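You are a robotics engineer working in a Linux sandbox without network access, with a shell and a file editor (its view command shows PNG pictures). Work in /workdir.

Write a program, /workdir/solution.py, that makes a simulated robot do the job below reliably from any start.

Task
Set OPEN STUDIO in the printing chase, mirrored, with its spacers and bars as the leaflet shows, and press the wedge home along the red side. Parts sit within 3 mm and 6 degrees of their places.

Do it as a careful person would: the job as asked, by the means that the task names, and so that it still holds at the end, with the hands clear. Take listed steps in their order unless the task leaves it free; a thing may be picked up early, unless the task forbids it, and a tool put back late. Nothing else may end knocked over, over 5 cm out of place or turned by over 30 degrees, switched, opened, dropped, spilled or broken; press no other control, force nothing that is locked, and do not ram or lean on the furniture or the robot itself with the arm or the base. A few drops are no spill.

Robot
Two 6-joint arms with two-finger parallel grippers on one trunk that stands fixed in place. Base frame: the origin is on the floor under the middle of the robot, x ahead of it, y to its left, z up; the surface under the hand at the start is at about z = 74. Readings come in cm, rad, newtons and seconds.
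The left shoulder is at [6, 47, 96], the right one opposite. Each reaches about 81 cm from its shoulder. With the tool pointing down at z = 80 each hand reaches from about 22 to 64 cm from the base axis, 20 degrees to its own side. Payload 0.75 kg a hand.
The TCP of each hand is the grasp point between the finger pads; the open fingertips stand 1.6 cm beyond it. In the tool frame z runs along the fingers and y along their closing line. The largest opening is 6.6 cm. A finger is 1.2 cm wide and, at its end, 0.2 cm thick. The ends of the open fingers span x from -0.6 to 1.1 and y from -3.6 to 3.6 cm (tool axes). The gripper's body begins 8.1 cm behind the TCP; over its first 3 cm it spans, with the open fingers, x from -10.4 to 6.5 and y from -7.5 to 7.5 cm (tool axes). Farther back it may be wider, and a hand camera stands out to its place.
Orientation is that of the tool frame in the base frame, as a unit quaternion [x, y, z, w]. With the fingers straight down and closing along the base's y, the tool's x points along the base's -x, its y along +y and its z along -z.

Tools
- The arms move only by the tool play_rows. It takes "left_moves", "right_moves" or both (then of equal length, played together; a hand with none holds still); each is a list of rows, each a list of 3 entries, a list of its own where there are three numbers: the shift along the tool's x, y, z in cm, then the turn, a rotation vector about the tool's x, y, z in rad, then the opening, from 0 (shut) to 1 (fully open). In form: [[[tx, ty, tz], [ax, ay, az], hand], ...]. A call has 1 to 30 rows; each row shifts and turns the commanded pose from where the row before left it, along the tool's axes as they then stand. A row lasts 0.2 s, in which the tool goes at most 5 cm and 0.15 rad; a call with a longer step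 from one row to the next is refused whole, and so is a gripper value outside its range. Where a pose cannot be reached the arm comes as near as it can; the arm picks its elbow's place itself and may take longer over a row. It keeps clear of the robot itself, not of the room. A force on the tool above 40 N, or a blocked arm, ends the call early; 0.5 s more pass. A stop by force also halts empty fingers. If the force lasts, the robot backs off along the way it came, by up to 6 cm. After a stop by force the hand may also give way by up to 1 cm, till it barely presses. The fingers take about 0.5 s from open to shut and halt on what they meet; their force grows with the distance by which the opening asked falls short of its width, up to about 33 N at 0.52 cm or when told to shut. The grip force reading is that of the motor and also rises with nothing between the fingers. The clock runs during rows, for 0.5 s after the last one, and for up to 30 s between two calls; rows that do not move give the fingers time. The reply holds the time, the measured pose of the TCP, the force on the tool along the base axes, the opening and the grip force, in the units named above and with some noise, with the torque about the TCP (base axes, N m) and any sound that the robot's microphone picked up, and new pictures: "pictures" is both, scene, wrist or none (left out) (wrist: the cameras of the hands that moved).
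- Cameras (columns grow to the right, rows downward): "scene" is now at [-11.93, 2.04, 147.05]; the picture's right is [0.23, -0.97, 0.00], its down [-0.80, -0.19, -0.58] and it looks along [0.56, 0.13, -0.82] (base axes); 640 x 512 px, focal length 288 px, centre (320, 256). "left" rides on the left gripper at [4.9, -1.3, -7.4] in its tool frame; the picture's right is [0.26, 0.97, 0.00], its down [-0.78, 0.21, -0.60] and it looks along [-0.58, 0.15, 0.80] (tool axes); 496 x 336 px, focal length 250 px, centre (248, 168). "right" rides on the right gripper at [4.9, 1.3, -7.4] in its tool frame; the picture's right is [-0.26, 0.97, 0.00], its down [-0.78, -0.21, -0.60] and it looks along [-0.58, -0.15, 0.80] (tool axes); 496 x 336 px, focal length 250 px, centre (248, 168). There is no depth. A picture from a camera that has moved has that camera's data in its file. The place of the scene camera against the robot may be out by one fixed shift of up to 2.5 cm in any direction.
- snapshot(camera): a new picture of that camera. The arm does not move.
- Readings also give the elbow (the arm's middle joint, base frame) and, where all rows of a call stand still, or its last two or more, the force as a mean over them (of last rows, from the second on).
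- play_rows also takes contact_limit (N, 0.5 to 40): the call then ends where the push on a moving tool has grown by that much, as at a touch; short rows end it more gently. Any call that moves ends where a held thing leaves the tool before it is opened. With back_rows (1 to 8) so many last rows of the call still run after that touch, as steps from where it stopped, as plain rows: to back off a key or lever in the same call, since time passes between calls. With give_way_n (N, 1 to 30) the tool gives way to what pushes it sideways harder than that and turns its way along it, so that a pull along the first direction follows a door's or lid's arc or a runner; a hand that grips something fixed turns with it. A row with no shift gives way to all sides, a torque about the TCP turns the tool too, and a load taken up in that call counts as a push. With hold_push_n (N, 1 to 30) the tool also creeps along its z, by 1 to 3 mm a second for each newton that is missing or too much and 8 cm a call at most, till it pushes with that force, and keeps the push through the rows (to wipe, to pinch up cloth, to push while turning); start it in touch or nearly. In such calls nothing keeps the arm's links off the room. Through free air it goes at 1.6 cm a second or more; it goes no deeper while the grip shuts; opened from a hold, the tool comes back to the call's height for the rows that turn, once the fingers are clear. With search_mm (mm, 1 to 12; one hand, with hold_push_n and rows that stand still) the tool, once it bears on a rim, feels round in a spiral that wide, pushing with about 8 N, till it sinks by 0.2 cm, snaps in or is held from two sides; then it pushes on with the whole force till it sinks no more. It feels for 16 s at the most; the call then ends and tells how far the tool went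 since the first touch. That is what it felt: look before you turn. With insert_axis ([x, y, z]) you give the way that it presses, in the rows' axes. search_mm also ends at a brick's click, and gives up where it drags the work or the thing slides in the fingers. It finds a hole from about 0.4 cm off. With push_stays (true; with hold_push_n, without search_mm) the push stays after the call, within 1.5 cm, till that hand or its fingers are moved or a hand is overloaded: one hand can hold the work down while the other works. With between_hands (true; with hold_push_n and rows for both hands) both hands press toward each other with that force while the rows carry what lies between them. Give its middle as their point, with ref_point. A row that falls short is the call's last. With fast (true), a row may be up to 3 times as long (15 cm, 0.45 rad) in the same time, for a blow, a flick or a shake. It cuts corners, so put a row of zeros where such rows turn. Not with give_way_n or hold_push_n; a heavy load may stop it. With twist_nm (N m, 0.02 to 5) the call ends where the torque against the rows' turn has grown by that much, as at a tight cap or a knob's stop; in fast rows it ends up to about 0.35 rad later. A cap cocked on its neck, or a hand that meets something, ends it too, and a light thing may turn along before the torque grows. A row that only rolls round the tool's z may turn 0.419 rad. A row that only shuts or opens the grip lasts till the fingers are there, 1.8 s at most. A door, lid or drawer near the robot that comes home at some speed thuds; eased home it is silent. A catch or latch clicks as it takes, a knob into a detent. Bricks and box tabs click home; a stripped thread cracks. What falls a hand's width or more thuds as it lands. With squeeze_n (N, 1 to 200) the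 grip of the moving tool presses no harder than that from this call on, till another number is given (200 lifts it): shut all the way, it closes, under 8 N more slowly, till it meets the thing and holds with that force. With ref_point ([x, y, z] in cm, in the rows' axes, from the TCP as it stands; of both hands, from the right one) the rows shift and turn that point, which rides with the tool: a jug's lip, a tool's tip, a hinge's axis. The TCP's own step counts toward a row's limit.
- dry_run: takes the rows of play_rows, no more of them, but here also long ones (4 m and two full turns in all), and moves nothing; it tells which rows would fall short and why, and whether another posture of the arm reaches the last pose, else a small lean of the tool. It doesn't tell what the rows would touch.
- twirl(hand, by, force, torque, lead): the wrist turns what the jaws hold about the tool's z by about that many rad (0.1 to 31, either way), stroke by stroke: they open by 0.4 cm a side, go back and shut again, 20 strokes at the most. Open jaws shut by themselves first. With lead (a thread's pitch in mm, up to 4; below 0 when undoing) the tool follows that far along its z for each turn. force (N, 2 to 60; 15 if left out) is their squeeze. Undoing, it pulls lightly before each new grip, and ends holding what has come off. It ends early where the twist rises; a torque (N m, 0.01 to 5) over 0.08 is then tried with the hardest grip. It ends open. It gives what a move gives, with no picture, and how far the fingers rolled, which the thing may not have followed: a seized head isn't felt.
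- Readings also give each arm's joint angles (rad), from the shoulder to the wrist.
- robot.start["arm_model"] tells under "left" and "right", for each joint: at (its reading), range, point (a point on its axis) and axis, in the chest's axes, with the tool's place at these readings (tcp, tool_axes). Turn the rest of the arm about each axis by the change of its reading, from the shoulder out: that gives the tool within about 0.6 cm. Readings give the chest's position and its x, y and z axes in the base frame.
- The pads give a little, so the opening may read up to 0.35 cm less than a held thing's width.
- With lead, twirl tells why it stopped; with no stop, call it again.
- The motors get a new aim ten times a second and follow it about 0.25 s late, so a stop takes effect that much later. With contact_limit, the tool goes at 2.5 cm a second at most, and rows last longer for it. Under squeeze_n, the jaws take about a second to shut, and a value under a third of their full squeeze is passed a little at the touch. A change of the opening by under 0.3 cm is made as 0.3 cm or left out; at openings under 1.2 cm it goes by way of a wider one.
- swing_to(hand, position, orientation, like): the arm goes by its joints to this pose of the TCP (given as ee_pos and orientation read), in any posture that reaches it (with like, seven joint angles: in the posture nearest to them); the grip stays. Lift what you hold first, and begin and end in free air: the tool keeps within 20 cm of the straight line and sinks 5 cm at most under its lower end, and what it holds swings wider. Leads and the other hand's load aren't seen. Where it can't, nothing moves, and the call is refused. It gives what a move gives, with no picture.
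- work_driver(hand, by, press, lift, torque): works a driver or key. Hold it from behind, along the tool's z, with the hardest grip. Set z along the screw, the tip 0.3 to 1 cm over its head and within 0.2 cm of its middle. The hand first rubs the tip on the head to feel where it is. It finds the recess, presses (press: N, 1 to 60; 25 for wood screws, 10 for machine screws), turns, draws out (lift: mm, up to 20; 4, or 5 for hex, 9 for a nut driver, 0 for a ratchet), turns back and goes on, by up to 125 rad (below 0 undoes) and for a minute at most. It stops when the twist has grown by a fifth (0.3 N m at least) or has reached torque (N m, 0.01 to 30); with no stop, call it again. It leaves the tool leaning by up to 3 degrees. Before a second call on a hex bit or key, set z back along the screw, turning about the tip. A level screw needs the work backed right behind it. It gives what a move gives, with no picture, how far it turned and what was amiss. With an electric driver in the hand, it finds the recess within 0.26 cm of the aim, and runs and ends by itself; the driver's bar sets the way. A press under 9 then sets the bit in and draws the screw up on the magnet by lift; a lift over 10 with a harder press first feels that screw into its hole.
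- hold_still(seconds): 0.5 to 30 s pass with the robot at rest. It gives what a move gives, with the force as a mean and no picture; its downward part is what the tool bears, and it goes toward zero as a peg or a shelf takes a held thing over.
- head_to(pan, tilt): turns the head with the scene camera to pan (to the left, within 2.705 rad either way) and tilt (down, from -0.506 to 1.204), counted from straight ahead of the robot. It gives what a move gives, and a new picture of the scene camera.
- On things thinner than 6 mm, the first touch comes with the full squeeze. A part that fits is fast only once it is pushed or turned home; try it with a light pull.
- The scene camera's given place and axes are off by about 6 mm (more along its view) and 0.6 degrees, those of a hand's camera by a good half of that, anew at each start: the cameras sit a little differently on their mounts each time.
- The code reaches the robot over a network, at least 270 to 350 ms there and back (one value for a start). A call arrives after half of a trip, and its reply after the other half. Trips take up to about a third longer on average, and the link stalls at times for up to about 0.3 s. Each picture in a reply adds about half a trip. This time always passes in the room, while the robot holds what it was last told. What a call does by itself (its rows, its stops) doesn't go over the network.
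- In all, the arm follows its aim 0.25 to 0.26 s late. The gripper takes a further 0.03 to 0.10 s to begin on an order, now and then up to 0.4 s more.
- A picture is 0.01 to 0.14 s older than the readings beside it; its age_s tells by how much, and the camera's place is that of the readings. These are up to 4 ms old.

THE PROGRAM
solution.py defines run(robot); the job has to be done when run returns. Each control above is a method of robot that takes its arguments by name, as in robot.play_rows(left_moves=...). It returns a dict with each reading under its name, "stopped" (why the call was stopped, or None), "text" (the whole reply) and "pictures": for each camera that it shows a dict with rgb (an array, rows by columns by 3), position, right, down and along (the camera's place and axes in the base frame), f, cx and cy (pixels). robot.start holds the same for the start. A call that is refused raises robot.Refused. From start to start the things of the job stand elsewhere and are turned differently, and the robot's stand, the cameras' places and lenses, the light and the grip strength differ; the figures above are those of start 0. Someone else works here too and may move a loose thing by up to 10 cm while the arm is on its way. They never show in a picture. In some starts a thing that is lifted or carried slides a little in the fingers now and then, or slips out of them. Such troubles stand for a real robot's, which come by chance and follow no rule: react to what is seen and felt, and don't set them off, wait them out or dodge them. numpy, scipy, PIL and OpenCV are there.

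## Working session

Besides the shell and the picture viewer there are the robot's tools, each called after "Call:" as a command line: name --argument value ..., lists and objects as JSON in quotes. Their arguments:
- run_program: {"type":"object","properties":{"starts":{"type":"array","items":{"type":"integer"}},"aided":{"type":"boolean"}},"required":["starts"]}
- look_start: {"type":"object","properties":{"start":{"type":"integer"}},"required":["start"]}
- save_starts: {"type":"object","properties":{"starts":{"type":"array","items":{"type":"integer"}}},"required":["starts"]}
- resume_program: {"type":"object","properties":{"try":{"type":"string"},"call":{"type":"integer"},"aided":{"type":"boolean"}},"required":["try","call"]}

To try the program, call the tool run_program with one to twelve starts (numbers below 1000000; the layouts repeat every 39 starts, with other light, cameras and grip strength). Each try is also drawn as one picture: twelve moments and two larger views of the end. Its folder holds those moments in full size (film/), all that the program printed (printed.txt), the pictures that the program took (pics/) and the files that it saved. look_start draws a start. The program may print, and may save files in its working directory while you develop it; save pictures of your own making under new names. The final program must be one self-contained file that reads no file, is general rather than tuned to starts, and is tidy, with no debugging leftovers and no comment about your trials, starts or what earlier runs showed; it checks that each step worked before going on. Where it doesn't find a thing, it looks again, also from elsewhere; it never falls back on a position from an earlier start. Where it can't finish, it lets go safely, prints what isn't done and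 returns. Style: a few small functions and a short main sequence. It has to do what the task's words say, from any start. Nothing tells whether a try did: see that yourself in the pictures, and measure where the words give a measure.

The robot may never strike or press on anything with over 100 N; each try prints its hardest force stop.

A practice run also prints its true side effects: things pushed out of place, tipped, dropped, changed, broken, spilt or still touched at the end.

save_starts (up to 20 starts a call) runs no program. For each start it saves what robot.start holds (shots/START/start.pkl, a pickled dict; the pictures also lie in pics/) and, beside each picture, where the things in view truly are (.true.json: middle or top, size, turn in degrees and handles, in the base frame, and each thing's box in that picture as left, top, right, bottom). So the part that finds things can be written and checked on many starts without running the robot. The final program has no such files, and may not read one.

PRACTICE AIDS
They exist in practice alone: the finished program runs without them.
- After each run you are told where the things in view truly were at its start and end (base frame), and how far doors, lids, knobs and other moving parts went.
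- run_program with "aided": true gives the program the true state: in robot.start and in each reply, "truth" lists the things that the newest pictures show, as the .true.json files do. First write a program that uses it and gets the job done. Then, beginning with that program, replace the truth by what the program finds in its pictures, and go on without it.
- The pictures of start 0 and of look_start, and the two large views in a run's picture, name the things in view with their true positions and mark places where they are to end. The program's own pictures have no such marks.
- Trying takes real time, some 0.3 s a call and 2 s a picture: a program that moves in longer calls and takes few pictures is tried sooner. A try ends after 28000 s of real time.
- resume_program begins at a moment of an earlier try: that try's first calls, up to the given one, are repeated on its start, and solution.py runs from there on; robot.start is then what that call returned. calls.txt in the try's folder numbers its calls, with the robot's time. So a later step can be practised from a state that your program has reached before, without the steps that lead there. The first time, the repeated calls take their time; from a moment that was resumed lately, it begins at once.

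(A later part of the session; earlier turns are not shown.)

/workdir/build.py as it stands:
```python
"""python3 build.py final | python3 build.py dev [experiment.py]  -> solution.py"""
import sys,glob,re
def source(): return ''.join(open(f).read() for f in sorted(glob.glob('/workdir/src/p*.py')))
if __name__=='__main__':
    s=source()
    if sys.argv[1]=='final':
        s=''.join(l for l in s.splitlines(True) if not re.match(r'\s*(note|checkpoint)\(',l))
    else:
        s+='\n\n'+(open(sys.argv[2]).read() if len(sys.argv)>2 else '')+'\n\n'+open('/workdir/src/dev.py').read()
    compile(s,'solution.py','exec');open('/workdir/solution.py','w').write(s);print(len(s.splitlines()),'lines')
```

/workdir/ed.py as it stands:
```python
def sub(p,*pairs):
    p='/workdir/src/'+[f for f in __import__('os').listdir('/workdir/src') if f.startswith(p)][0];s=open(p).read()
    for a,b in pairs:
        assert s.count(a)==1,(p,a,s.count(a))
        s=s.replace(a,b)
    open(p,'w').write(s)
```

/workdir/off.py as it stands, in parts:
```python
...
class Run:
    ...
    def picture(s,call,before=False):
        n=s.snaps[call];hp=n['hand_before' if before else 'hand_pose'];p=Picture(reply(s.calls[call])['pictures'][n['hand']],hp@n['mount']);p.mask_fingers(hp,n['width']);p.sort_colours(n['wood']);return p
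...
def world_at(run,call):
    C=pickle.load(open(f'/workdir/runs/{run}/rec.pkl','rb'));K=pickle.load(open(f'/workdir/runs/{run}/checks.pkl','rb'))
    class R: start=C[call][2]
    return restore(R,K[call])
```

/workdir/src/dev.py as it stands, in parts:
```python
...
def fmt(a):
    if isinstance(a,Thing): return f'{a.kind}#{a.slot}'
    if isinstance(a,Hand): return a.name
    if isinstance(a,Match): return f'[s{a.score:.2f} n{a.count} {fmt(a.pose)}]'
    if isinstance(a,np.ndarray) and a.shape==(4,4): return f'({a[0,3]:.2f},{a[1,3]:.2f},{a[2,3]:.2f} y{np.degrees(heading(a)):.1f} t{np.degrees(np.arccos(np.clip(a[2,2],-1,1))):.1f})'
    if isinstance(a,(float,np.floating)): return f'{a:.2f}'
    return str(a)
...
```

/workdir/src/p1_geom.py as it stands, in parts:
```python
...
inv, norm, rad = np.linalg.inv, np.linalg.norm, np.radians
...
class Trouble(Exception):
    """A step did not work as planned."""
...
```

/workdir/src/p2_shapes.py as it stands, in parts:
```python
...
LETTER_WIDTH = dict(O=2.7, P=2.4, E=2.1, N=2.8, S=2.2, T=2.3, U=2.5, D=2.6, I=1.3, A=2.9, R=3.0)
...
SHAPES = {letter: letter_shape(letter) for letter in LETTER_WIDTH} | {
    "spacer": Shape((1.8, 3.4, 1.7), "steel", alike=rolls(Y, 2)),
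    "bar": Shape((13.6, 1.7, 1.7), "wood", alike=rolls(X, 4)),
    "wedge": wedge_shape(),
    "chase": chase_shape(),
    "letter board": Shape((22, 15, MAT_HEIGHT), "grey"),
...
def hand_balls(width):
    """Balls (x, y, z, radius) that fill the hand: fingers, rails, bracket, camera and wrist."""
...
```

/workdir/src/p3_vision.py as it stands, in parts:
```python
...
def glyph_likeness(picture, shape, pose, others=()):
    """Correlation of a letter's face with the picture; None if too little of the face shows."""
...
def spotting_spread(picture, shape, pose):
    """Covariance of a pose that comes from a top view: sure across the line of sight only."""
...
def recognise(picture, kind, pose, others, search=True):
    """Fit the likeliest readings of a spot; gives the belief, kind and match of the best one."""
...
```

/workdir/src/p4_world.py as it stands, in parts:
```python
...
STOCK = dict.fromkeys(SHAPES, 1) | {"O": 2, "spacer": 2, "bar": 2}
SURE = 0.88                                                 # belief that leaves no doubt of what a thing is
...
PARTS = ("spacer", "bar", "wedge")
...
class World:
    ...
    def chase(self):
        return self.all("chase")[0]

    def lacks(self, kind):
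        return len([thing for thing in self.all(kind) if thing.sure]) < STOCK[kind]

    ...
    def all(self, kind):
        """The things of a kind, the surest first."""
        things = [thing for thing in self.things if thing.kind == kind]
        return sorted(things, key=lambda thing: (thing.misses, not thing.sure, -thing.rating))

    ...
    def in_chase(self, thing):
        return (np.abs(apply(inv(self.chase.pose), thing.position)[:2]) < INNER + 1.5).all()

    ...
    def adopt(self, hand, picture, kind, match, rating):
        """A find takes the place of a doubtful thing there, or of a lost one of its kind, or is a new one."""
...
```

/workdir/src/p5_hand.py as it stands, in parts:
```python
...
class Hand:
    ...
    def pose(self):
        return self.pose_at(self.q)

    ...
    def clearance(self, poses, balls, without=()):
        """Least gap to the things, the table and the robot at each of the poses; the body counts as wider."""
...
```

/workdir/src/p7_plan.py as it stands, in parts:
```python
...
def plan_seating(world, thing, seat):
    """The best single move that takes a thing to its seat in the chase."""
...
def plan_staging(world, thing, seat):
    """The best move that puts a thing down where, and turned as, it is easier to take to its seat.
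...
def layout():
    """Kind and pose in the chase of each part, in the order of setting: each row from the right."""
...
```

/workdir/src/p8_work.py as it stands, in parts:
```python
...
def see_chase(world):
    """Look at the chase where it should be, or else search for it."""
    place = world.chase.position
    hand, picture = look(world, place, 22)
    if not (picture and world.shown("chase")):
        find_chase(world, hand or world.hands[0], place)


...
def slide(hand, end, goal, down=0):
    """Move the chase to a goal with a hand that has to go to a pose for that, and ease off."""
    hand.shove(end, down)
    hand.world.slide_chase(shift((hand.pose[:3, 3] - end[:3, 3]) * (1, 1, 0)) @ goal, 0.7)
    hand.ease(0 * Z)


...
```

```bash
cd /workdir
python3 - <<'E'
from ed import sub
sub('p3',('''    return max(results, key=lambda result: result[0])
''','''    return max(results, key=lambda result: result[0] + 2 * (likeness(result[1], result[2].pose) or 0.9))
'''),('''    shape, results = SHAPES[kind], []
    spread = spotting_spread(picture, shape, pose)
''','''    def likeness(kind, pose):
        return glyph_likeness(picture, SHAPES[kind], pose, others)
    shape, results = SHAPES[kind], []
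    spread = spotting_spread(picture, shape, pose)
'''),('''        choices.sort(key=lambda choice: -(glyph_likeness(picture, SHAPES[choice[0]], choice[1], others) or 0))
''','''        choices.sort(key=lambda choice: -(likeness(*choice) or 0))
'''),('''    """Correlation of a letter's face with the picture; None if too little of the face shows."""
''','''    """Correlation of a letter's face with the picture; None if it is no letter or too little of the face shows."""
    if shape.glyph is None:
        return None
'''),('''    likeness = None if shape.glyph is None else glyph_likeness(picture, shape, match.pose, others)
''','''    likeness = glyph_likeness(picture, shape, match.pose, others)
'''))
sub('p4',('''        self.things = [thing for thing in self.things
                       if thing.misses < 1 + 2 * (thing.rating > SURE) or thing.placed or thing is self.chase]
''','''        self.forget()

    def forget(self):
        """Drop the things that no longer show, and more spacers, bars or wedges than there are."""
        surplus = [thing for kind in PARTS if not self.lacks(kind) for thing in self.all(kind)[STOCK[kind]:]]
        self.things = [thing for thing in self.things if thing.placed or thing.held or thing.kind == "chase"
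                       or (thing.misses < 1 + 2 * (thing.rating > SURE) and thing not in surplus)]
'''),('''        """Track all known things in a picture, the best landmarks first, and forget the false ones."""
''','''        """Track all known things in a picture, the best landmarks first."""
'''),('''                self.adopt(hand, picture, kind, match, rating)

''','''                self.adopt(hand, picture, kind, match, rating)
        self.forget()

'''),('''        self.held = self.placed = self.inspected''','''        self.failures = []                  # poses of a hand that could not take it
        self.held = self.placed = self.inspected'''))
sub('p5',('''        scale, error, friction = np.array([1, 1, 1, 5, 5, 5]), np.zeros(6), 1
''','''        scale, error, friction, bias = np.array([1, 1, 1, 5, 5, 5]), np.zeros(6), 1, self.bias
'''),('''            raise Trouble(f"the {self.name} hand has met something")
''','''            self.bias = bias        # misses in contact tell nothing of the lag
            raise Trouble(f"the {self.name} hand has met something")
'''),('''        self.held, self.held_width, thing.held, thing.placed = thing, self.width, True, False
''','''        self.held, self.held_width = thing, self.width
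        thing.held, thing.placed, thing.failures = True, False, []
'''),('''int(norm(way[:3]) / 1.5) + 2)''','''int(norm(way[:3])) + 2)'''),('force + 2.5 * miss','force + 1.6 * miss'))
sub('p6',('''    sweeps = (((0, 0)''','''    for thing in world.things:      # what is lacking may have been taken for another letter
        if thing.kind in LETTER_WIDTH:
            thing.detail = min(thing.detail, 8)
    sweeps = (((0, 0)'''))
sub('p7',('''    for opening in width + np.array([1.7, 1.1, 0.7]):
        ways.append((hand.clearance(poses, hand_balls(opening)).min(), opening))
        if not -0.5 < ways[-1][0] < 0.55:
''','''    for spare in (2.6, 1.7, 1.1, 0.7):
        ways.append((hand.clearance(poses, hand_balls(width + spare)).min(), width + spare))
        if not 0.1 - spare / 2 < ways[-1][0] < spare / 3:
'''),('''    grips, widths, costs = choices
    options =''','''    grips, widths, costs = choices
    for failure in thing.failures:
        costs = costs + 3 * np.exp(-3 * ((thing.pose @ grips - failure)[:, :3, :3] ** 2).sum((1, 2)))
    options ='''))
sub('p8',('''        thing.cramped = thing.fallen and world.in_chase(thing)
''','''        thing.cramped = thing.fallen and world.in_chase(thing)
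        thing.failures.append(hover)
'''),('''    """Repeat a step till it tells that its aim is met."""
    cause, count = "too many steps", None
    for _ in range(tries):
        try:
''','''    """Repeat a step till it tells that its aim is met, or till the tries or the patience are used up."""
    cause, count, last = "too many steps", None, world.count + PATIENCE
    for _ in range(tries):
        if world.count > last:
            break
        try:
'''),('''FINGER_ROOM = dict(''','''PATIENCE = 150                                      # pictures spent on one aim at the most
FINGER_ROOM = dict('''),('slide(hand, end, goal, down=4)','slide(hand, end, goal, down=3)'))
E
python3 build.py dev; export OMP_NUM_THREADS=1; cat replay.py | head -40; cat an21.py
```

```text
2319 lines
"""replay a recorded run with its own solution.py to get snaps.pkl"""
import sys,os,pickle;from off import load,reply
run='/workdir/runs/'+sys.argv[1];calls=load(sys.argv[1]);src=open(run+'/solution.py').read()
extra=open('/workdir/src/dev.py').read();extra=extra[extra.index('SNAPS=[]'):]
G={};exec(compile(src+'\n'+extra,'s','exec'),G)
class R:
    Refused=Exception;start=reply(calls[0]);k=0
    def play_rows(s,**kw): s.k+=1;return reply(calls[s.k])
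os.makedirs('/tmp/rp',exist_ok=True);os.chdir('/tmp/rp');G['run'](R());pickle.dump(G['SNAPS'],open(run+'/snaps.pkl','wb'))
from off import *
import collections
FINDS=[]
def survey(run,show=False):
    LOG.clear();calls=load(run);world=World();robot=Fake(calls);hands={n:Hand(robot,world,n) for n in SIDES}
    for n,h in hands.items(): h.study(robot.start['pictures'][n])
    ims=[];truth=all_truth(calls)
    for k,c in enumerate(calls):
        if not c[2]['pictures'] or k==0: continue
        DEV['call']=k
        r=reply(c);n=list(r['pictures'])[0];h=hands[n];h.read(r);p=h.study(r['pictures'][n])
        ray=p.pose[:3,:3]@(0,-.22,.975);d=(75-p.eye[2])/ray[2];centre=p.eye+ray*d
        i=sum(1 for c in calls[1:k] if n in c[2]['pictures'])
        if i<3 and not any(t.seen==world.count for t in world.all('chase')): world.discover(h,p,spot_boxes(p,'chase',UPRIGHT,centre,26));world.observe(h,p)
        if world.all('chase') and not world.all('leaflet'):
            ch=world.all('chase')[0];world.add('leaflet',shift(*ch.position[:2],TABLE+14.8)@turn(Z,-np.pi/2)@shift(0,15,0),[2.5,2.5,.01,.001,.001,.04])
        kind=BOARDS[n=='right']
        if i>=1 and not any(t.sure for t in world.all(kind)): world.discover(h,p,spot_boxes(p,kind,UPRIGHT,centre,26))
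        if d<30:
            if n=='left': world.discover(h,p,spot_letters(p,centre,16))
            else:
                for kind,rest in (('wedge',UPRIGHT),('wedge',turn(X,np.pi/2)),('bar',UPRIGHT),('spacer',UPRIGHT)):
                    world.discover(h,p,spot_boxes(p,kind,rest,centre,18))
        if show: ims.append(draw(p,world.placed(),1))
    if show: tile([ims[i] for i in show],3,'v/a.png')
    open('o1.txt','w').write('\n'.join(LOG))
    M,out,missing=compare(world,truth);print(run,fmt(M),'missing',missing,[k for k in FLAT_KINDS+('A','R') if not world.all(k)],'rms',np.round(np.sqrt(np.median([e**2 for _,e,_,_ in out],0)),2))
    for th,e,dy,dt in out:
        if norm(e)>.8 or (th.kind!='spacer' and (abs(dy)>6 or abs(dt)>8)) or th.misses: print('   ',fmt(th),np.round(e,2),f'{dy:.1f} {dt:.1f} flat{th.flat:d} m{th.misses} s{th.sightings} d{th.detail:.1f} r{th.rating:.2f}')
    for l in LOG:
        m=re.match(r' *\d+ found (.*) \[s(\S+) n(\d+) \((\S+),(\S+),(\S+) .*\] (\S+)',l)
        if m and float(m[7])>.55:
            P=apply(M,[float(m[i]) for i in (4,5,6)]);ok=any(kind_of(t)==m[1] and norm(P[:2]-t['centre'][:2])<1.6 for t in truth) or (m[1] in('A','R') and any(norm(P[:2]-apply(M,t.position)[:2])<1.5 for t in world.all(m[1])))
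            FINDS.append((m[1] if len(m[1])>1 else 'letter',ok,float(m[7]),run,l))
import re
def one(r):
    cv2.setNumThreads(1);survey(r);sys.stdout.flush();return FINDS
if __name__=='__main__':
    runs=sys.argv[1].split(',') if len(sys.argv)>1 else [r.split('/')[-1] for r in sorted(glob.glob('runs/01[23]_*'))]
    if len(runs)==1: survey(runs[0],eval(sys.argv[2]) if len(sys.argv)>2 else False)
    else:
        FINDS=sum(multiprocessing.Pool(2,maxtasksperchild=1).map(one,runs,1),[])
    for k in sorted({f[0] for f in FINDS}):
        if 0: print(k,'true',np.percentile([f[2] for f in FINDS if f[0]==k and f[1]] or [0],[0,10,50]),'false',np.sort([f[2] for f in FINDS if f[0]==k and not f[1]])[::-1][:10])
    pickle.dump(FINDS,open('finds.pkl','wb'))
```

```bash
cd /workdir && python3 - <<'E'
from ed import sub
sub('p8',('''    if world.chase.seen < world.count - 1:
        see_chase(world)
        raise Trouble("the chase was out of sight")
''','''    guide = manner.get("touched", world.chase)
    if guide.seen < world.count - 1:
        see_chase(world)
        raise Trouble(f"the {guide.kind} was out of sight")
'''))
E
export OMP_NUM_THREADS=1; python3 - <<'E'
from off import *
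R=Run('040_start37');call=105
things=R.things(call,True);p=R.picture(call)
k,sl,P,_,_=[t for t in things if t[1]==5][0];others=[(SHAPES[a],Q) for a,s2,Q,_,_ in things if s2!=sl]
b,k,m=recognise(p,'O',P,others,False);print(b,k,fmt(m))
w=world_at('040_start38',347);T=w.all('T')[0];T.failures=[]
for t in w.things: t.failures=[]
seat=w.chase.pose@dict(layout())['T']
for i in range(4):
    t=time.time();m=plan_seating(w,T,seat)
    if m.cost>6: print('stage',m.cost);m=plan_staging(w,T,seat)
    print(m.cost,m.opening,fmt(T.pose@m.grip),time.time()-t);T.failures.append(T.pose@m.grip)
E
python3 build.py dev
```

```text
0.9192279112739598 O [s0.77 n132 (32.89,33.32,75.62 y-112.2 t19.0)]
4.77860797867413 6.0 (61.21,31.48,76.98 y-103.8 t172.4) 0.16031432151794434
stage 7.778607978674129
1.8314501298628016 4.9 (59.83,31.24,77.05 y166.2 t157.5) 0.3601837158203125
stage 7.778616229186214
2.208197847970292 6.0 (61.14,31.21,77.05 y76.2 t157.4) 0.32573366165161133
stage 7.778616229299468
3.5109305208991164 4.9 (60.12,30.94,76.77 y-13.8 t156.2) 0.34046292304992676
2320 lines
```

Call:
run_program --starts '[33,37,38,32,0,1,2,3,6,23,24,35]' --aided true

```text
start 33: the program ran to its end; ended at 1362 s after 612 calls; force stops 0; side effects: none; picture: runs/041_start33/film.png
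truly, at the start (base frame, cm): printing chase middle [42.2, -1.5, 74.8], turned -92.0 degrees; metal spacer middle [33.7, -16.7, 75.4], turned -87.0 degrees; letter o block middle [45.4, 20.4, 76.0], turned 117.0 degrees; letter p block middle [38.5, 11.9, 76.0], turned -90.0 degrees; letter e block middle [43.8, 13.1, 76.0], turned -167.0 degrees; letter n block middle [40.6, 36.4, 75.2], turned -6.0 degrees; metal spacer middle [30.9, -23.5, 74.8], turned 49.0 degrees; spacing bar middle [48.4, -20.7, 75.6], turned -90.0 degrees; letter s block middle [38.5, 26.7, 76.0], turned -90.0 degrees; letter t block middle [51.2, 24.1, 75.2], turned -171.0 degrees; letter u block middle [38.7, 16.4, 76.0], turned 57.0 degrees; letter d block middle [32.1, 37.0, 75.2], turned -55.0 degrees; letter i block middle [55.8, 23.5, 75.2], turned -178.0 degrees; letter o block middle [32.7, 16.1, 75.6], turned -38.0 degrees; spacing bar middle [44.3, -20.7, 75.6], turned -90.0 degrees; locking wedge middle [40.9, -27.1, 75.5], turned -95.0 degrees
truly, at the end (base frame, cm): printing chase middle [42.4, -2.0, 74.8], turned -91.0 degrees; metal spacer middle [46.5, 3.9, 75.2], turned 89.0 degrees; letter o block middle [41.4, 3.4, 75.6], turned -91.0 degrees; letter p block middle [46.5, -3.2, 75.6], turned -91.0 degrees; letter e block middle [46.5, -0.9, 75.6], turned -91.0 degrees; letter n block middle [46.5, 1.5, 75.6], turned 89.0 degrees; metal spacer middle [46.4, -8.0, 75.2], turned -91.0 degrees; spacing bar middle [38.8, -1.9, 75.2], turned -91.0 degrees; letter s block middle [41.3, -7.7, 75.6], turned 89.0 degrees; letter t block middle [41.3, -5.5, 75.6], turned -91.0 degrees; letter u block middle [41.4, -3.1, 75.6], turned -91.0 degrees; letter d block middle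 [41.4, -0.5, 75.6], turned -91.0 degrees; letter i block middle [41.4, 1.4, 75.6], turned 89.0 degrees; letter o block middle [46.4, -5.8, 75.6], turned 89.0 degrees; spacing bar middle [43.9, -2.0, 75.2], turned 89.0 degrees; locking wedge middle [37.3, -1.9, 75.8], turned -91.0 degrees
calls 613 pics 108 real 1851s cpu 81s clock 1362

start 37: the program ran to its end; ended at 1398 s after 599 calls; force stops 0; side effects: none; picture: runs/041_start37/film.png
truly, at the start (base frame, cm): printing chase middle [42.2, 9.0, 74.8], turned -90.0 degrees; metal spacer middle [39.5, -6.0, 75.6], turned -15.0 degrees; letter o block middle [53.2, 36.2, 75.2], turned -174.0 degrees; letter p block middle [29.3, 22.3, 75.2], turned 38.0 degrees; letter e block middle [45.9, 25.5, 76.0], turned -90.0 degrees; letter n block middle [33.0, 39.2, 75.6], turned 16.0 degrees; metal spacer middle [36.2, -11.6, 75.6], turned 175.0 degrees; spacing bar middle [48.4, -10.7, 75.6], turned -90.0 degrees; letter s block middle [27.7, 34.1, 75.2], turned 148.0 degrees; letter t block middle [47.8, 32.0, 76.0], turned 88.0 degrees; letter u block middle [38.5, 29.2, 76.0], turned -90.0 degrees; letter d block middle [43.5, 48.4, 75.2], turned -79.0 degrees; letter i block middle [45.9, 28.6, 76.0], turned -90.0 degrees; letter o block middle [32.6, 33.3, 75.5], turned 68.0 degrees; spacing bar middle [44.3, -10.7, 75.6], turned -90.0 degrees; locking wedge middle [41.2, -16.4, 75.5], turned 88.0 degrees
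truly, at the end (base frame, cm): printing chase middle [41.8, 8.9, 74.8], turned -90.0 degrees; metal spacer middle [45.8, 2.9, 75.2], turned -90.0 degrees; letter o block middle [40.7, 14.3, 75.6], turned 90.0 degrees; letter p block middle [45.8, 7.7, 75.6], turned -90.0 degrees; letter e block middle [45.8, 10.0, 75.6], turned -90.0 degrees; letter n block middle [45.8, 12.4, 75.6], turned 90.0 degrees; metal spacer middle [45.8, 14.8, 75.2], turned 90.0 degrees; spacing bar middle [43.3, 8.8, 75.2], turned -90.0 degrees; letter s block middle [40.7, 3.1, 75.6], turned -90.0 degrees; letter t block middle [40.7, 5.4, 75.6], turned -90.0 degrees; letter u block middle [40.7, 7.8, 75.6], turned -90.0 degrees; letter d block middle [40.7, 10.3, 75.6], turned -90.0 degrees; letter i block middle [40.7, 12.3, 75.6], turned 90.0 degrees; letter o block middle [45.8, 5.2, 75.6], turned -90.0 degrees; spacing bar middle [38.2, 8.8, 75.2], turned 90.0 degrees; locking wedge middle [36.6, 8.9, 75.8], turned 90.0 degrees
 511 !trouble the wedge has its foot on the other side
calls 600 pics 104 real 1881s cpu 82s clock 1397

start 38: the program ran to its end; ended at 1431 s after 649 calls; force stops 0; side effects: none; picture: runs/041_start38/film.png
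truly, at the start (base frame, cm): printing chase middle [47.2, 4.0, 74.8], turned -90.0 degrees; metal spacer middle [41.2, -11.7, 75.6], turned 0.0 degrees; letter o block middle [50.9, 27.0, 76.0], turned -90.0 degrees; letter p block middle [43.5, 16.9, 76.0], turned -90.0 degrees; letter e block middle [50.9, 20.5, 76.0], turned -90.0 degrees; letter n block middle [44.8, 41.3, 75.2], turned 14.0 degrees; metal spacer middle [34.8, -13.5, 74.8], turned 9.0 degrees; spacing bar middle [53.4, -15.7, 75.6], turned -90.0 degrees; letter s block middle [31.2, 28.2, 75.2], turned 167.0 degrees; letter t block middle [61.5, 30.3, 75.2], turned 75.0 degrees; letter u block middle [43.5, 24.2, 76.0], turned -90.0 degrees; letter d block middle [41.3, 34.1, 76.0], turned -33.0 degrees; letter i block middle [50.1, 16.8, 76.0], turned -99.0 degrees; letter o block middle [43.5, 20.5, 76.0], turned -90.0 degrees; spacing bar middle [49.3, -15.7, 75.6], turned -90.0 degrees; locking wedge middle [41.3, -25.6, 75.0], turned 0.0 degrees
truly, at the end (base frame, cm): printing chase middle [46.9, 4.4, 74.8], turned -90.0 degrees; metal spacer middle [50.9, -1.5, 75.2], turned 90.0 degrees; letter o block middle [45.8, 9.8, 75.6], turned 90.0 degrees; letter p block middle [50.9, 3.3, 75.6], turned -90.0 degrees; letter e block middle [50.9, 5.6, 75.6], turned -90.0 degrees; letter n block middle [50.9, 8.0, 75.6], turned -90.0 degrees; metal spacer middle [50.9, 10.4, 75.2], turned -90.0 degrees; spacing bar middle [43.3, 4.5, 75.2], turned -90.0 degrees; letter s block middle [45.8, -1.3, 75.6], turned -90.0 degrees; letter t block middle [45.8, 0.9, 75.6], turned -90.0 degrees; letter u block middle [45.8, 3.3, 75.6], turned -90.0 degrees; letter d block middle [45.8, 5.9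, 75.6], turned -90.0 degrees; letter i block middle [45.8, 7.8, 75.6], turned 90.0 degrees; letter o block middle [50.9, 0.8, 75.6], turned 90.0 degrees; spacing bar middle [48.4, 4.5, 75.2], turned -90.0 degrees; locking wedge middle [41.7, 4.4, 75.8], turned -90.0 degrees
 359 !trouble the left hand has met something
 564 !cut short stopped in row 1 (right hand): the held thing left the tool; the commanded pose is now the mea
 564 !trouble the right arm was stopped: stopped in row 1 (right hand): the held thing left the tool; the comm
 564 !dropped wedge#18 (41.59,-25.56,78.47 y0.8 t100.9)
 569 !resync [ 0.01 -0.01 -0.01 -0.02 -0.    0.03]
calls 650 pics 109 real 1950s cpu 84s clock 1431

start 32: the program ran to its end; ended at 1490 s after 688 calls; force stops 0; side effects: none; picture: runs/041_start32/film.png
truly, at the start (base frame, cm): printing chase middle [52.2, 4.0, 74.8], turned -90.0 degrees; metal spacer middle [48.6, -9.7, 75.6], turned 119.0 degrees; letter o block middle [55.9, 27.0, 76.0], turned -90.0 degrees; letter p block middle [48.5, 16.9, 76.0], turned -90.0 degrees; letter e block middle [61.9, 28.3, 75.2], turned 7.0 degrees; letter n block middle [49.9, 38.8, 75.6], turned -12.0 degrees; metal spacer middle [42.0, -23.5, 74.8], turned 41.0 degrees; spacing bar middle [58.4, -15.7, 75.6], turned -90.0 degrees; letter s block middle [34.6, 21.8, 75.2], turned -159.0 degrees; letter t block middle [55.9, 16.8, 76.0], turned -90.0 degrees; letter u block middle [48.5, 24.2, 76.0], turned -90.0 degrees; letter d block middle [39.7, 42.5, 75.2], turned 85.0 degrees; letter i block middle [65.6, 32.9, 75.2], turned 112.0 degrees; letter o block middle [48.5, 20.5, 76.0], turned -90.0 degrees; spacing bar middle [54.3, -15.7, 75.6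], turned -90.0 degrees; locking wedge middle [39.6, -19.1, 75.2], turned 2.0 degrees
truly, at the end (base frame, cm): printing chase middle [51.7, 4.2, 74.8], turned -91.0 degrees; metal spacer middle [55.7, -1.8, 75.2], turned 90.0 degrees; letter o block middle [55.7, 0.5, 75.6], turned -90.0 degrees; letter p block middle [55.8, 3.0, 75.6], turned -90.0 degrees; letter e block middle [55.8, 5.3, 75.6], turned -90.0 degrees; letter n block middle [55.8, 7.7, 75.6], turned 90.0 degrees; metal spacer middle [55.8, 10.1, 75.2], turned -90.0 degrees; spacing bar middle [48.1, 4.2, 75.2], turned -90.0 degrees; letter s block middle [50.6, -1.5, 75.6], turned 90.0 degrees; letter t block middle [50.6, 0.7, 75.6], turned -90.0 degrees; letter u block middle [50.7, 3.1, 75.6], turned -90.0 degrees; letter d block middle [50.7, 5.7, 75.6], turned -90.0 degrees; letter i block middle [50.7, 7.6, 75.6], turned 90.0 degrees; letter o block middle [50.7, 9.6, 75.6], turned 90.0 degrees; spacing bar middle [53.2, 4.1, 75.2], turned -90.0 degrees; locking wedge middle [46.6, 4.3, 75.8], turned -90.0 degrees
 207 !trouble the N is not where it was
 264 !trouble the spacer cannot be set with this grip
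 605 !trouble the left hand has met something
calls 689 pics 116 real 2156s cpu 88s clock 1490

start 0: the program ran to its end; ended at 1533 s after 702 calls; force stops 0; side effects: none; picture: runs/041_start0/film.png
truly, at the start (base frame, cm): printing chase middle [52.2, 4.0, 74.8], turned -90.0 degrees; metal spacer middle [46.2, -11.7, 75.6], turned 0.0 degrees; letter o block middle [55.9, 27.0, 76.0], turned -90.0 degrees; letter p block middle [39.8, 17.9, 75.2], turned 123.0 degrees; letter e block middle [55.9, 20.5, 76.0], turned -90.0 degrees; letter n block middle [43.5, 36.7, 75.6], turned 96.0 degrees; metal spacer middle [42.8, -19.7, 74.9], turned 58.0 degrees; spacing bar middle [58.4, -15.7, 75.6], turned -90.0 degrees; letter s block middle [36.4, 30.4, 75.2], turned -32.0 degrees; letter t block middle [66.3, 28.6, 75.2], turned 96.0 degrees; letter u block middle [48.5, 24.2, 76.0], turned -90.0 degrees; letter d block middle [53.8, 43.2, 75.2], turned 140.0 degrees; letter i block middle [55.9, 23.6, 76.0], turned -90.0 degrees; letter o block middle [48.5, 20.5, 76.0], turned -90.0 degrees; spacing bar middle [54.3, -15.7, 75.6], turned -90.0 degrees; locking wedge middle [50.3, -15.7, 76.1], turned -90.0 degrees
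truly, at the end (base frame, cm): printing chase middle [51.4, 3.8, 74.8], turned -91.0 degrees; metal spacer middle [55.4, -2.2, 75.2], turned 89.0 degrees; letter o block middle [50.5, 9.3, 75.6], turned 89.0 degrees; letter p block middle [55.5, 2.6, 75.6], turned -91.0 degrees; letter e block middle [55.5, 4.9, 75.6], turned -91.0 degrees; letter n block middle [55.5, 7.4, 75.6], turned -91.0 degrees; metal spacer middle [55.6, 9.8, 75.3], turned 0.0 degrees; spacing bar middle [47.9, 3.9, 75.2], turned -91.0 degrees; letter s block middle [50.3, -1.9, 75.6], turned 89.0 degrees; letter t block middle [50.4, 0.4, 75.6], turned -91.0 degrees; letter u block middle [50.4, 2.8, 75.6], turned -91.0 degrees; letter d block middle [50.4, 5.3, 75.6], turned -91.0 degrees; letter i block middle [50.4, 7.3, 75.6], turned -91.0 degrees; letter o block middle [55.5, 0.1, 75.6], turned 89.0 degrees; spacing bar middle [53.0, 3.8, 75.2], turned -91.0 degrees; locking wedge middle [46.3, 3.9, 75.8], turned -91.0 degrees
 219 !trouble the N does not sit in the fingers as it should
 281 !trouble the spacer cannot be set with this grip
 316 !trouble no room for the fingers beside the spacer
 421 !trouble the left hand has met something
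 617 !resync [-0.    0.    0.02 -0.   -0.02 -0.  ]
calls 703 pics 115 real 2065s cpu 86s clock 1533

start 1: the program ran to its end; ended at 1460 s after 651 calls; force stops 0; side effects: none; picture: runs/041_start1/film.png
truly, at the start (base frame, cm): printing chase middle [52.2, 14.0, 74.8], turned -90.0 degrees; metal spacer middle [46.2, -1.7, 75.6], turned 0.0 degrees; letter o block middle [55.9, 37.0, 76.0], turned -90.0 degrees; letter p block middle [50.6, 25.5, 76.0], turned 92.0 degrees; letter e block middle [66.7, 41.9, 75.2], turned 27.0 degrees; letter n block middle [43.7, 51.7, 75.2], turned -68.0 degrees; metal spacer middle [41.0, -13.1, 74.8], turned -35.0 degrees; spacing bar middle [58.4, -5.7, 75.6], turned -90.0 degrees; letter s block middle [33.1, 30.4, 75.2], turned -123.0 degrees; letter t block middle [55.9, 26.8, 76.0], turned -90.0 degrees; letter u block middle [42.7, 29.6, 75.2], turned -23.0 degrees; letter d block middle [55.9, 45.4, 76.0], turned -90.0 degrees; letter i block middle [55.9, 33.6, 76.0], turned -90.0 degrees; letter o block middle [48.5, 30.5, 76.0], turned -90.0 degrees; spacing bar middle [54.3, -5.7, 75.6], turned -90.0 degrees; locking wedge middle [45.0, -7.3, 75.5], turned -179.0 degrees
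truly, at the end (base frame, cm): printing chase middle [51.8, 14.2, 74.8], turned -90.0 degrees; metal spacer middle [55.8, 8.2, 75.2], turned -90.0 degrees; letter o block middle [50.8, 19.6, 75.6], turned 90.0 degrees; letter p block middle [55.8, 13.1, 75.6], turned -90.0 degrees; letter e block middle [55.8, 15.3, 75.6], turned -90.0 degrees; letter n block middle [55.9, 17.8, 75.6], turned 90.0 degrees; metal spacer middle [55.9, 20.2, 75.2], turned 90.0 degrees; spacing bar middle [48.2, 14.2, 75.2], turned 90.0 degrees; letter s block middle [50.7, 8.5, 75.6], turned 90.0 degrees; letter t block middle [50.7, 10.7, 75.6], turned -90.0 degrees; letter u block middle [50.7, 13.1, 75.6], turned -90.0 degrees; letter d block middle [50.7, 15.7, 75.6], turned -90.0 degrees; letter i block middle [50.8, 17.6, 75.6], turned 90.0 degrees; letter o block middle [55.8, 10.5, 75.6], turned 90.0 degrees; spacing bar middle [53.3, 14.2, 75.2], turned -90.0 degrees; locking wedge middle [46.6, 14.2, 75.8], turned -90.0 degrees
calls 652 pics 110 real 2082s cpu 87s clock 1460

start 2: the program ran to its end; ended at 1485 s after 653 calls; force stops 0; side effects: none; picture: runs/041_start2/film.png
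truly, at the start (base frame, cm): printing chase middle [52.2, 4.0, 74.8], turned -90.0 degrees; metal spacer middle [46.2, -11.7, 75.6], turned 0.0 degrees; letter o block middle [55.9, 27.0, 76.0], turned -90.0 degrees; letter p block middle [37.0, 15.8, 75.2], turned 28.0 degrees; letter e block middle [66.2, 31.1, 75.2], turned 36.0 degrees; letter n block middle [35.1, 39.7, 75.2], turned -86.0 degrees; metal spacer middle [40.3, -22.6, 74.8], turned 0.0 degrees; spacing bar middle [58.4, -15.7, 75.6], turned -90.0 degrees; letter s block middle [32.9, 23.1, 75.2], turned -141.0 degrees; letter t block middle [55.9, 16.8, 76.0], turned -90.0 degrees; letter u block middle [48.5, 24.2, 76.0], turned -90.0 degrees; letter d block middle [54.9, 41.7, 75.2], turned 147.0 degrees; letter i block middle [61.3, 31.2, 75.6], turned -102.0 degrees; letter o block middle [50.5, 19.7, 76.0], turned 171.0 degrees; spacing bar middle [54.1, -25.5, 75.5], turned 89.0 degrees; locking wedge middle [50.3, -15.7, 76.1], turned -90.0 degrees
truly, at the end (base frame, cm): printing chase middle [51.7, 4.7, 74.8], turned -90.0 degrees; metal spacer middle [55.8, -1.3, 75.2], turned 90.0 degrees; letter o block middle [55.8, 1.0, 75.6], turned -90.0 degrees; letter p block middle [55.8, 3.5, 75.6], turned -90.0 degrees; letter e block middle [55.8, 5.8, 75.6], turned -90.0 degrees; letter n block middle [55.8, 8.2, 75.6], turned 90.0 degrees; metal spacer middle [55.8, 10.6, 75.2], turned -90.0 degrees; spacing bar middle [48.1, 4.7, 75.2], turned -90.0 degrees; letter s block middle [50.7, -1.1, 75.6], turned 90.0 degrees; letter t block middle [50.7, 1.2, 75.6], turned -90.0 degrees; letter u block middle [50.7, 3.6, 75.6], turned -90.0 degrees; letter d block middle [50.7, 6.1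, 75.6], turned -90.0 degrees; letter i block middle [50.7, 8.1, 75.6], turned 90.0 degrees; letter o block middle [50.7, 10.1, 75.6], turned -90.0 degrees; spacing bar middle [53.2, 4.7, 75.2], turned 90.0 degrees; locking wedge middle [46.6, 4.7, 75.8], turned -90.0 degrees
 244 !trouble no room for the fingers beside the spacer
 443 !trouble the I is not where it was
calls 654 pics 115 real 2027s cpu 87s clock 1485

start 3: the program ran to its end; ended at 1529 s after 688 calls; force stops 0; side effects: none; picture: runs/041_start3/film.png
truly, at the start (base frame, cm): printing chase middle [52.2, -6.0, 74.8], turned -90.0 degrees; metal spacer middle [42.2, -22.9, 74.9], turned -157.0 degrees; letter o block middle [67.0, 21.1, 75.2], turned -150.0 degrees; letter p block middle [48.5, 6.9, 76.0], turned -90.0 degrees; letter e block middle [55.9, 16.3, 76.0], turned 57.0 degrees; letter n block middle [35.1, 22.7, 75.2], turned -59.0 degrees; metal spacer middle [45.7, -26.9, 75.6], turned -98.0 degrees; spacing bar middle [58.4, -25.7, 75.6], turned -90.0 degrees; letter s block middle [33.8, 13.2, 75.2], turned 13.0 degrees; letter t block middle [55.9, 6.8, 76.0], turned -90.0 degrees; letter u block middle [48.5, 14.2, 76.0], turned -90.0 degrees; letter d block middle [38.6, 31.7, 75.2], turned -148.0 degrees; letter i block middle [61.5, 22.5, 75.2], turned 45.0 degrees; letter o block middle [48.5, 10.5, 76.0], turned -90.0 degrees; spacing bar middle [54.3, -25.7, 75.6], turned -90.0 degrees; locking wedge middle [50.3, -25.7, 76.1], turned -90.0 degrees
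truly, at the end (base frame, cm): printing chase middle [51.5, -7.2, 74.8], turned -90.0 degrees; metal spacer middle [55.6, -1.3, 75.2], turned -90.0 degrees; letter o block middle [50.5, -1.8, 75.6], turned 90.0 degrees; letter p block middle [55.5, -8.4, 75.6], turned -90.0 degrees; letter e block middle [55.6, -6.2, 75.6], turned -90.0 degrees; letter n block middle [55.6, -3.7, 75.6], turned 90.0 degrees; metal spacer middle [55.5, -13.2, 75.2], turned 90.0 degrees; spacing bar middle [47.9, -7.1, 75.2], turned -90.0 degrees; letter s block middle [50.4, -13.0, 75.6], turned -90.0 degrees; letter t block middle [50.4, -10.7, 75.6], turned -90.0 degrees; letter u block middle [50.4, -8.3, 75.6], turned -90.0 degrees; letter d block middle [50.5, -5.8, 75.6], turned -90.0 degrees; letter i block middle [50.5, -3.8, 75.6], turned 90.0 degrees; letter o block middle [55.5, -11.0, 75.6], turned -90.0 degrees; spacing bar middle [53.0, -7.2, 75.2], turned -90.0 degrees; locking wedge middle [46.4, -7.2, 75.8], turned 90.0 degrees
 343 !trouble the S is not where it was
calls 689 pics 119 real 2103s cpu 88s clock 1529

start 6: the program ran to its end; ended at 1515 s after 693 calls; force stops 0; side effects: none; picture: runs/041_start6/film.png
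truly, at the start (base frame, cm): printing chase middle [52.3, -1.0, 74.8], turned -88.0 degrees; metal spacer middle [46.2, -16.7, 75.6], turned 0.0 degrees; letter o block middle [66.9, 26.1, 75.2], turned 10.0 degrees; letter p block middle [38.7, -0.2, 75.2], turned 128.0 degrees; letter e block middle [58.4, 16.2, 76.0], turned 17.0 degrees; letter n block middle [45.7, 38.8, 75.2], turned -55.0 degrees; metal spacer middle [42.9, -28.7, 75.2], turned 82.0 degrees; spacing bar middle [58.4, -20.7, 75.6], turned -90.0 degrees; letter s block middle [38.9, 15.1, 75.2], turned -29.0 degrees; letter t block middle [55.9, 11.8, 76.0], turned -90.0 degrees; letter u block middle [48.5, 19.2, 76.0], turned -90.0 degrees; letter d block middle [52.2, 35.8, 75.2], turned -23.0 degrees; letter i block middle [61.6, 23.4, 75.2], turned 35.0 degrees; letter o block middle [48.5, 15.5, 76.0], turned -90.0 degrees; spacing bar middle [54.3, -20.7, 75.6], turned -90.0 degrees; locking wedge middle [50.3, -20.7, 76.1], turned -90.0 degrees
truly, at the end (base frame, cm): printing chase middle [51.8, -0.7, 74.8], turned -88.0 degrees; metal spacer middle [56.1, -6.5, 75.2], turned -88.0 degrees; letter o block middle [50.6, 4.6, 75.6], turned -88.0 degrees; letter p block middle [55.9, -1.7, 75.6], turned -88.0 degrees; letter e block middle [55.8, 0.5, 75.6], turned -88.0 degrees; letter n block middle [55.8, 3.0, 75.6], turned 92.0 degrees; metal spacer middle [55.7, 5.4, 75.2], turned -88.0 degrees; spacing bar middle [48.2, -0.8, 75.2], turned -88.0 degrees; letter s block middle [51.0, -6.5, 75.6], turned 92.0 degrees; letter t block middle [50.9, -4.3, 75.6], turned -88.0 degrees; letter u block middle [50.8, -1.9, 75.6], turned -88.0 degrees; letter d block middle [50.7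, 0.7, 75.6], turned -88.0 degrees; letter i block middle [50.7, 2.6, 75.6], turned -88.0 degrees; letter o block middle [56.0, -4.3, 75.6], turned -88.0 degrees; spacing bar middle [53.3, -0.7, 75.2], turned -88.0 degrees; locking wedge middle [46.7, -0.9, 75.8], turned 92.0 degrees
 274 !earlier spacer#16 0 [-0.35 -0.29  0.79  0.01  0.39  0.  ]
calls 694 pics 113 real 2078s cpu 92s clock 1515

start 23: the program ran to its end; ended at 1618 s after 736 calls; force stops 0; side effects: none; picture: runs/041_start23/film.png
truly, at the start (base frame, cm): printing chase middle [42.2, 14.0, 74.8], turned -90.0 degrees; metal spacer middle [36.2, -1.7, 75.6], turned 0.0 degrees; letter o block middle [45.9, 37.0, 76.0], turned -90.0 degrees; letter p block middle [26.8, 15.8, 75.2], turned 139.0 degrees; letter e block middle [45.9, 30.5, 76.0], turned -90.0 degrees; letter n block middle [39.0, 48.1, 75.7], turned -22.0 degrees; metal spacer middle [38.9, -11.0, 75.6], turned -115.0 degrees; spacing bar middle [48.4, -5.7, 75.6], turned -90.0 degrees; letter s block middle [22.7, 39.8, 75.2], turned -51.0 degrees; letter t block middle [45.9, 26.8, 76.0], turned -90.0 degrees; letter u block middle [38.5, 34.2, 76.0], turned -90.0 degrees; letter d block middle [44.4, 54.3, 75.2], turned 165.0 degrees; letter i block middle [52.4, 43.4, 75.2], turned -6.0 degrees; letter o block middle [38.5, 30.5, 76.0], turned -90.0 degrees; spacing bar middle [44.3, -5.7, 75.6], turned -90.0 degrees; locking wedge middle [32.4, -7.1, 74.7], turned 95.0 degrees
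truly, at the end (base frame, cm): printing chase middle [41.7, 14.0, 74.8], turned -90.0 degrees; metal spacer middle [45.8, 8.1, 75.2], turned -90.0 degrees; letter o block middle [45.8, 10.4, 75.6], turned 90.0 degrees; letter p block middle [45.8, 12.9, 75.6], turned -90.0 degrees; letter e block middle [45.7, 15.2, 75.6], turned -90.0 degrees; letter n block middle [45.7, 17.6, 75.6], turned 90.0 degrees; metal spacer middle [45.7, 20.0, 75.2], turned 90.0 degrees; spacing bar middle [43.2, 14.0, 75.2], turned -90.0 degrees; letter s block middle [40.7, 8.3, 75.6], turned 90.0 degrees; letter t block middle [40.7, 10.5, 75.6], turned -90.0 degrees; letter u block middle [40.7, 12.9, 75.6], turned -90.0 degrees; letter d block middle [40.6, 15.5, 75.6], turned -90.0 degrees; letter i block middle [40.6, 17.4, 75.6], turned 90.0 degrees; letter o block middle [40.6, 19.4, 75.6], turned 90.0 degrees; spacing bar middle [38.1, 14.0, 75.2], turned 90.0 degrees; locking wedge middle [36.6, 14.0, 75.8], turned -90.0 degrees
 325 !cut short stopped in row 4 (left hand): the held thing left the tool; the commanded pose is now the meas
 325 !trouble the left arm was stopped: stopped in row 4 (left hand): the held thing left the tool; the comman
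 325 !dropped bar#18 (45.07,-5.86,79.69 y90.1 t0.7)
 361 !resync [ 0.01 -0.01 -0.02 -0.01  0.01  0.02]
 471 !trouble the left hand has met something
 519 !trouble the I cannot be set with this grip
calls 737 pics 122 real 2227s cpu 99s clock 1618

start 24: the program ran to its end; ended at 1537 s after 679 calls; force stops 0; side effects: none; picture: runs/041_start24/film.png
truly, at the start (base frame, cm): printing chase middle [52.1, -6.3, 74.8], turned -88.0 degrees; metal spacer middle [46.7, -20.1, 75.6], turned -17.0 degrees; letter o block middle [56.2, 14.4, 76.0], turned -30.0 degrees; letter p block middle [39.0, 4.0, 75.2], turned 28.0 degrees; letter e block middle [61.0, 18.6, 75.2], turned -180.0 degrees; letter n block middle [40.3, 24.6, 75.2], turned -109.0 degrees; metal spacer middle [45.1, -26.5, 75.6], turned -95.0 degrees; spacing bar middle [58.4, -25.7, 75.6], turned -90.0 degrees; letter s block middle [48.5, 21.7, 76.0], turned -90.0 degrees; letter t block middle [55.9, 6.9, 76.0], turned -90.0 degrees; letter u block middle [48.5, 14.2, 76.0], turned -90.0 degrees; letter d block middle [40.9, 34.0, 75.2], turned -45.0 degrees; letter i block middle [65.3, 21.4, 75.2], turned 65.0 degrees; letter o block middle [42.2, 13.6, 75.2], turned -22.0 degrees; spacing bar middle [54.3, -25.7, 75.6], turned -90.0 degrees; locking wedge middle [50.3, -25.7, 76.1], turned -90.0 degrees
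truly, at the end (base frame, cm): printing chase middle [51.7, -6.5, 74.8], turned -88.0 degrees; metal spacer middle [55.5, -0.4, 75.2], turned 92.0 degrees; letter o block middle [55.9, -10.0, 75.6], turned -88.0 degrees; letter p block middle [55.8, -7.5, 75.6], turned -88.0 degrees; letter e block middle [55.7, -5.2, 75.6], turned -88.0 degrees; letter n block middle [55.6, -2.8, 75.6], turned 92.0 degrees; metal spacer middle [55.9, -12.3, 75.2], turned 92.0 degrees; spacing bar middle [48.1, -6.7, 75.2], turned -88.0 degrees; letter s block middle [50.8, -12.3, 75.6], turned -88.0 degrees; letter t block middle [50.7, -10.0, 75.6], turned -88.0 degrees; letter u block middle [50.7, -7.6, 75.6], turned -88.0 degrees; letter d block middle [50.6, -5.1, 75.6], turned -88.0 degrees; letter i block middle [50.5, -3.1, 75.6], turned -88.0 degrees; letter o block middle [50.4, -1.1, 75.6], turned 92.0 degrees; spacing bar middle [53.2, -6.5, 75.2], turned 92.0 degrees; locking wedge middle [46.5, -6.7, 75.8], turned 92.0 degrees
calls 680 pics 112 real 2193s cpu 83s clock 1537

start 35: the program ran to its end; ended at 1012 s after 372 calls; force stops 0; side effects: none; picture: runs/041_start35/film.png
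truly, at the start (base frame, cm): printing chase middle [52.6, 4.9, 74.8], turned -91.0 degrees; metal spacer middle [46.1, -7.7, 75.6], turned -31.0 degrees; letter o block middle [65.8, 27.0, 75.2], turned 86.0 degrees; letter p block middle [36.9, 17.5, 75.2], turned 71.0 degrees; letter e block middle [55.9, 20.5, 76.0], turned -90.0 degrees; letter n block middle [42.8, 32.3, 75.6], turned 105.0 degrees; metal spacer middle [48.9, -25.4, 74.8], turned -87.0 degrees; spacing bar middle [58.4, -15.7, 75.6], turned -90.0 degrees; letter s block middle [48.5, 31.7, 76.0], turned -90.0 degrees; letter t block middle [55.9, 16.8, 76.0], turned -90.0 degrees; letter u block middle [42.9, 19.7, 75.6], turned 77.0 degrees; letter d block middle [55.6, 42.0, 75.2], turned -4.0 degrees; letter i block middle [66.6, 33.3, 75.2], turned -55.0 degrees; letter o block middle [48.5, 20.5, 76.0], turned -90.0 degrees; spacing bar middle [53.9, -12.5, 75.6], turned -84.0 degrees; locking wedge middle [39.8, -22.1, 74.7], turned 65.0 degrees
truly, at the end (base frame, cm): printing chase middle [51.9, 5.1, 74.8], turned -92.0 degrees; metal spacer middle [54.6, -1.0, 75.2], turned 88.0 degrees; letter o block middle [65.8, 27.0, 75.2], turned 86.0 degrees; letter p block middle [55.1, 3.9, 75.6], turned -92.0 degrees; letter e block middle [55.2, 6.1, 75.6], turned -92.0 degrees; letter n block middle [55.0, 8.7, 75.6], turned -88.0 degrees; metal spacer middle [48.1, -24.4, 74.8], turned -91.0 degrees; spacing bar middle [58.5, -15.3, 75.6], turned -92.0 degrees; letter s block middle [48.5, 31.7, 76.0], turned -90.0 degrees; letter t block middle [55.9, 16.8, 76.0], turned -90.0 degrees; letter u block middle [42.9, 19.7, 75.6], turned 77.0 degrees; letter d block middle [55.6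, 42.0, 75.2], turned -4.0 degrees; letter i block middle [66.6, 33.3, 75.2], turned -55.0 degrees; letter o block middle [54.9, 1.3, 75.6], turned 88.0 degrees; spacing bar middle [54.1, -12.0, 75.6], turned -86.0 degrees; locking wedge middle [39.8, -22.1, 74.7], turned 65.0 degrees
 212 !trouble the N lies otherwise than it seemed
 245 !trouble the fingers missed the spacer
 289 !trouble no room for the fingers beside the spacer
 293 !trouble the spacer is not where it was
Not done: could not set the spacer, part 6 of 15 (the spacer is not where it was).
calls 373 pics 77 real 1327s cpu 112s clock 1012
```

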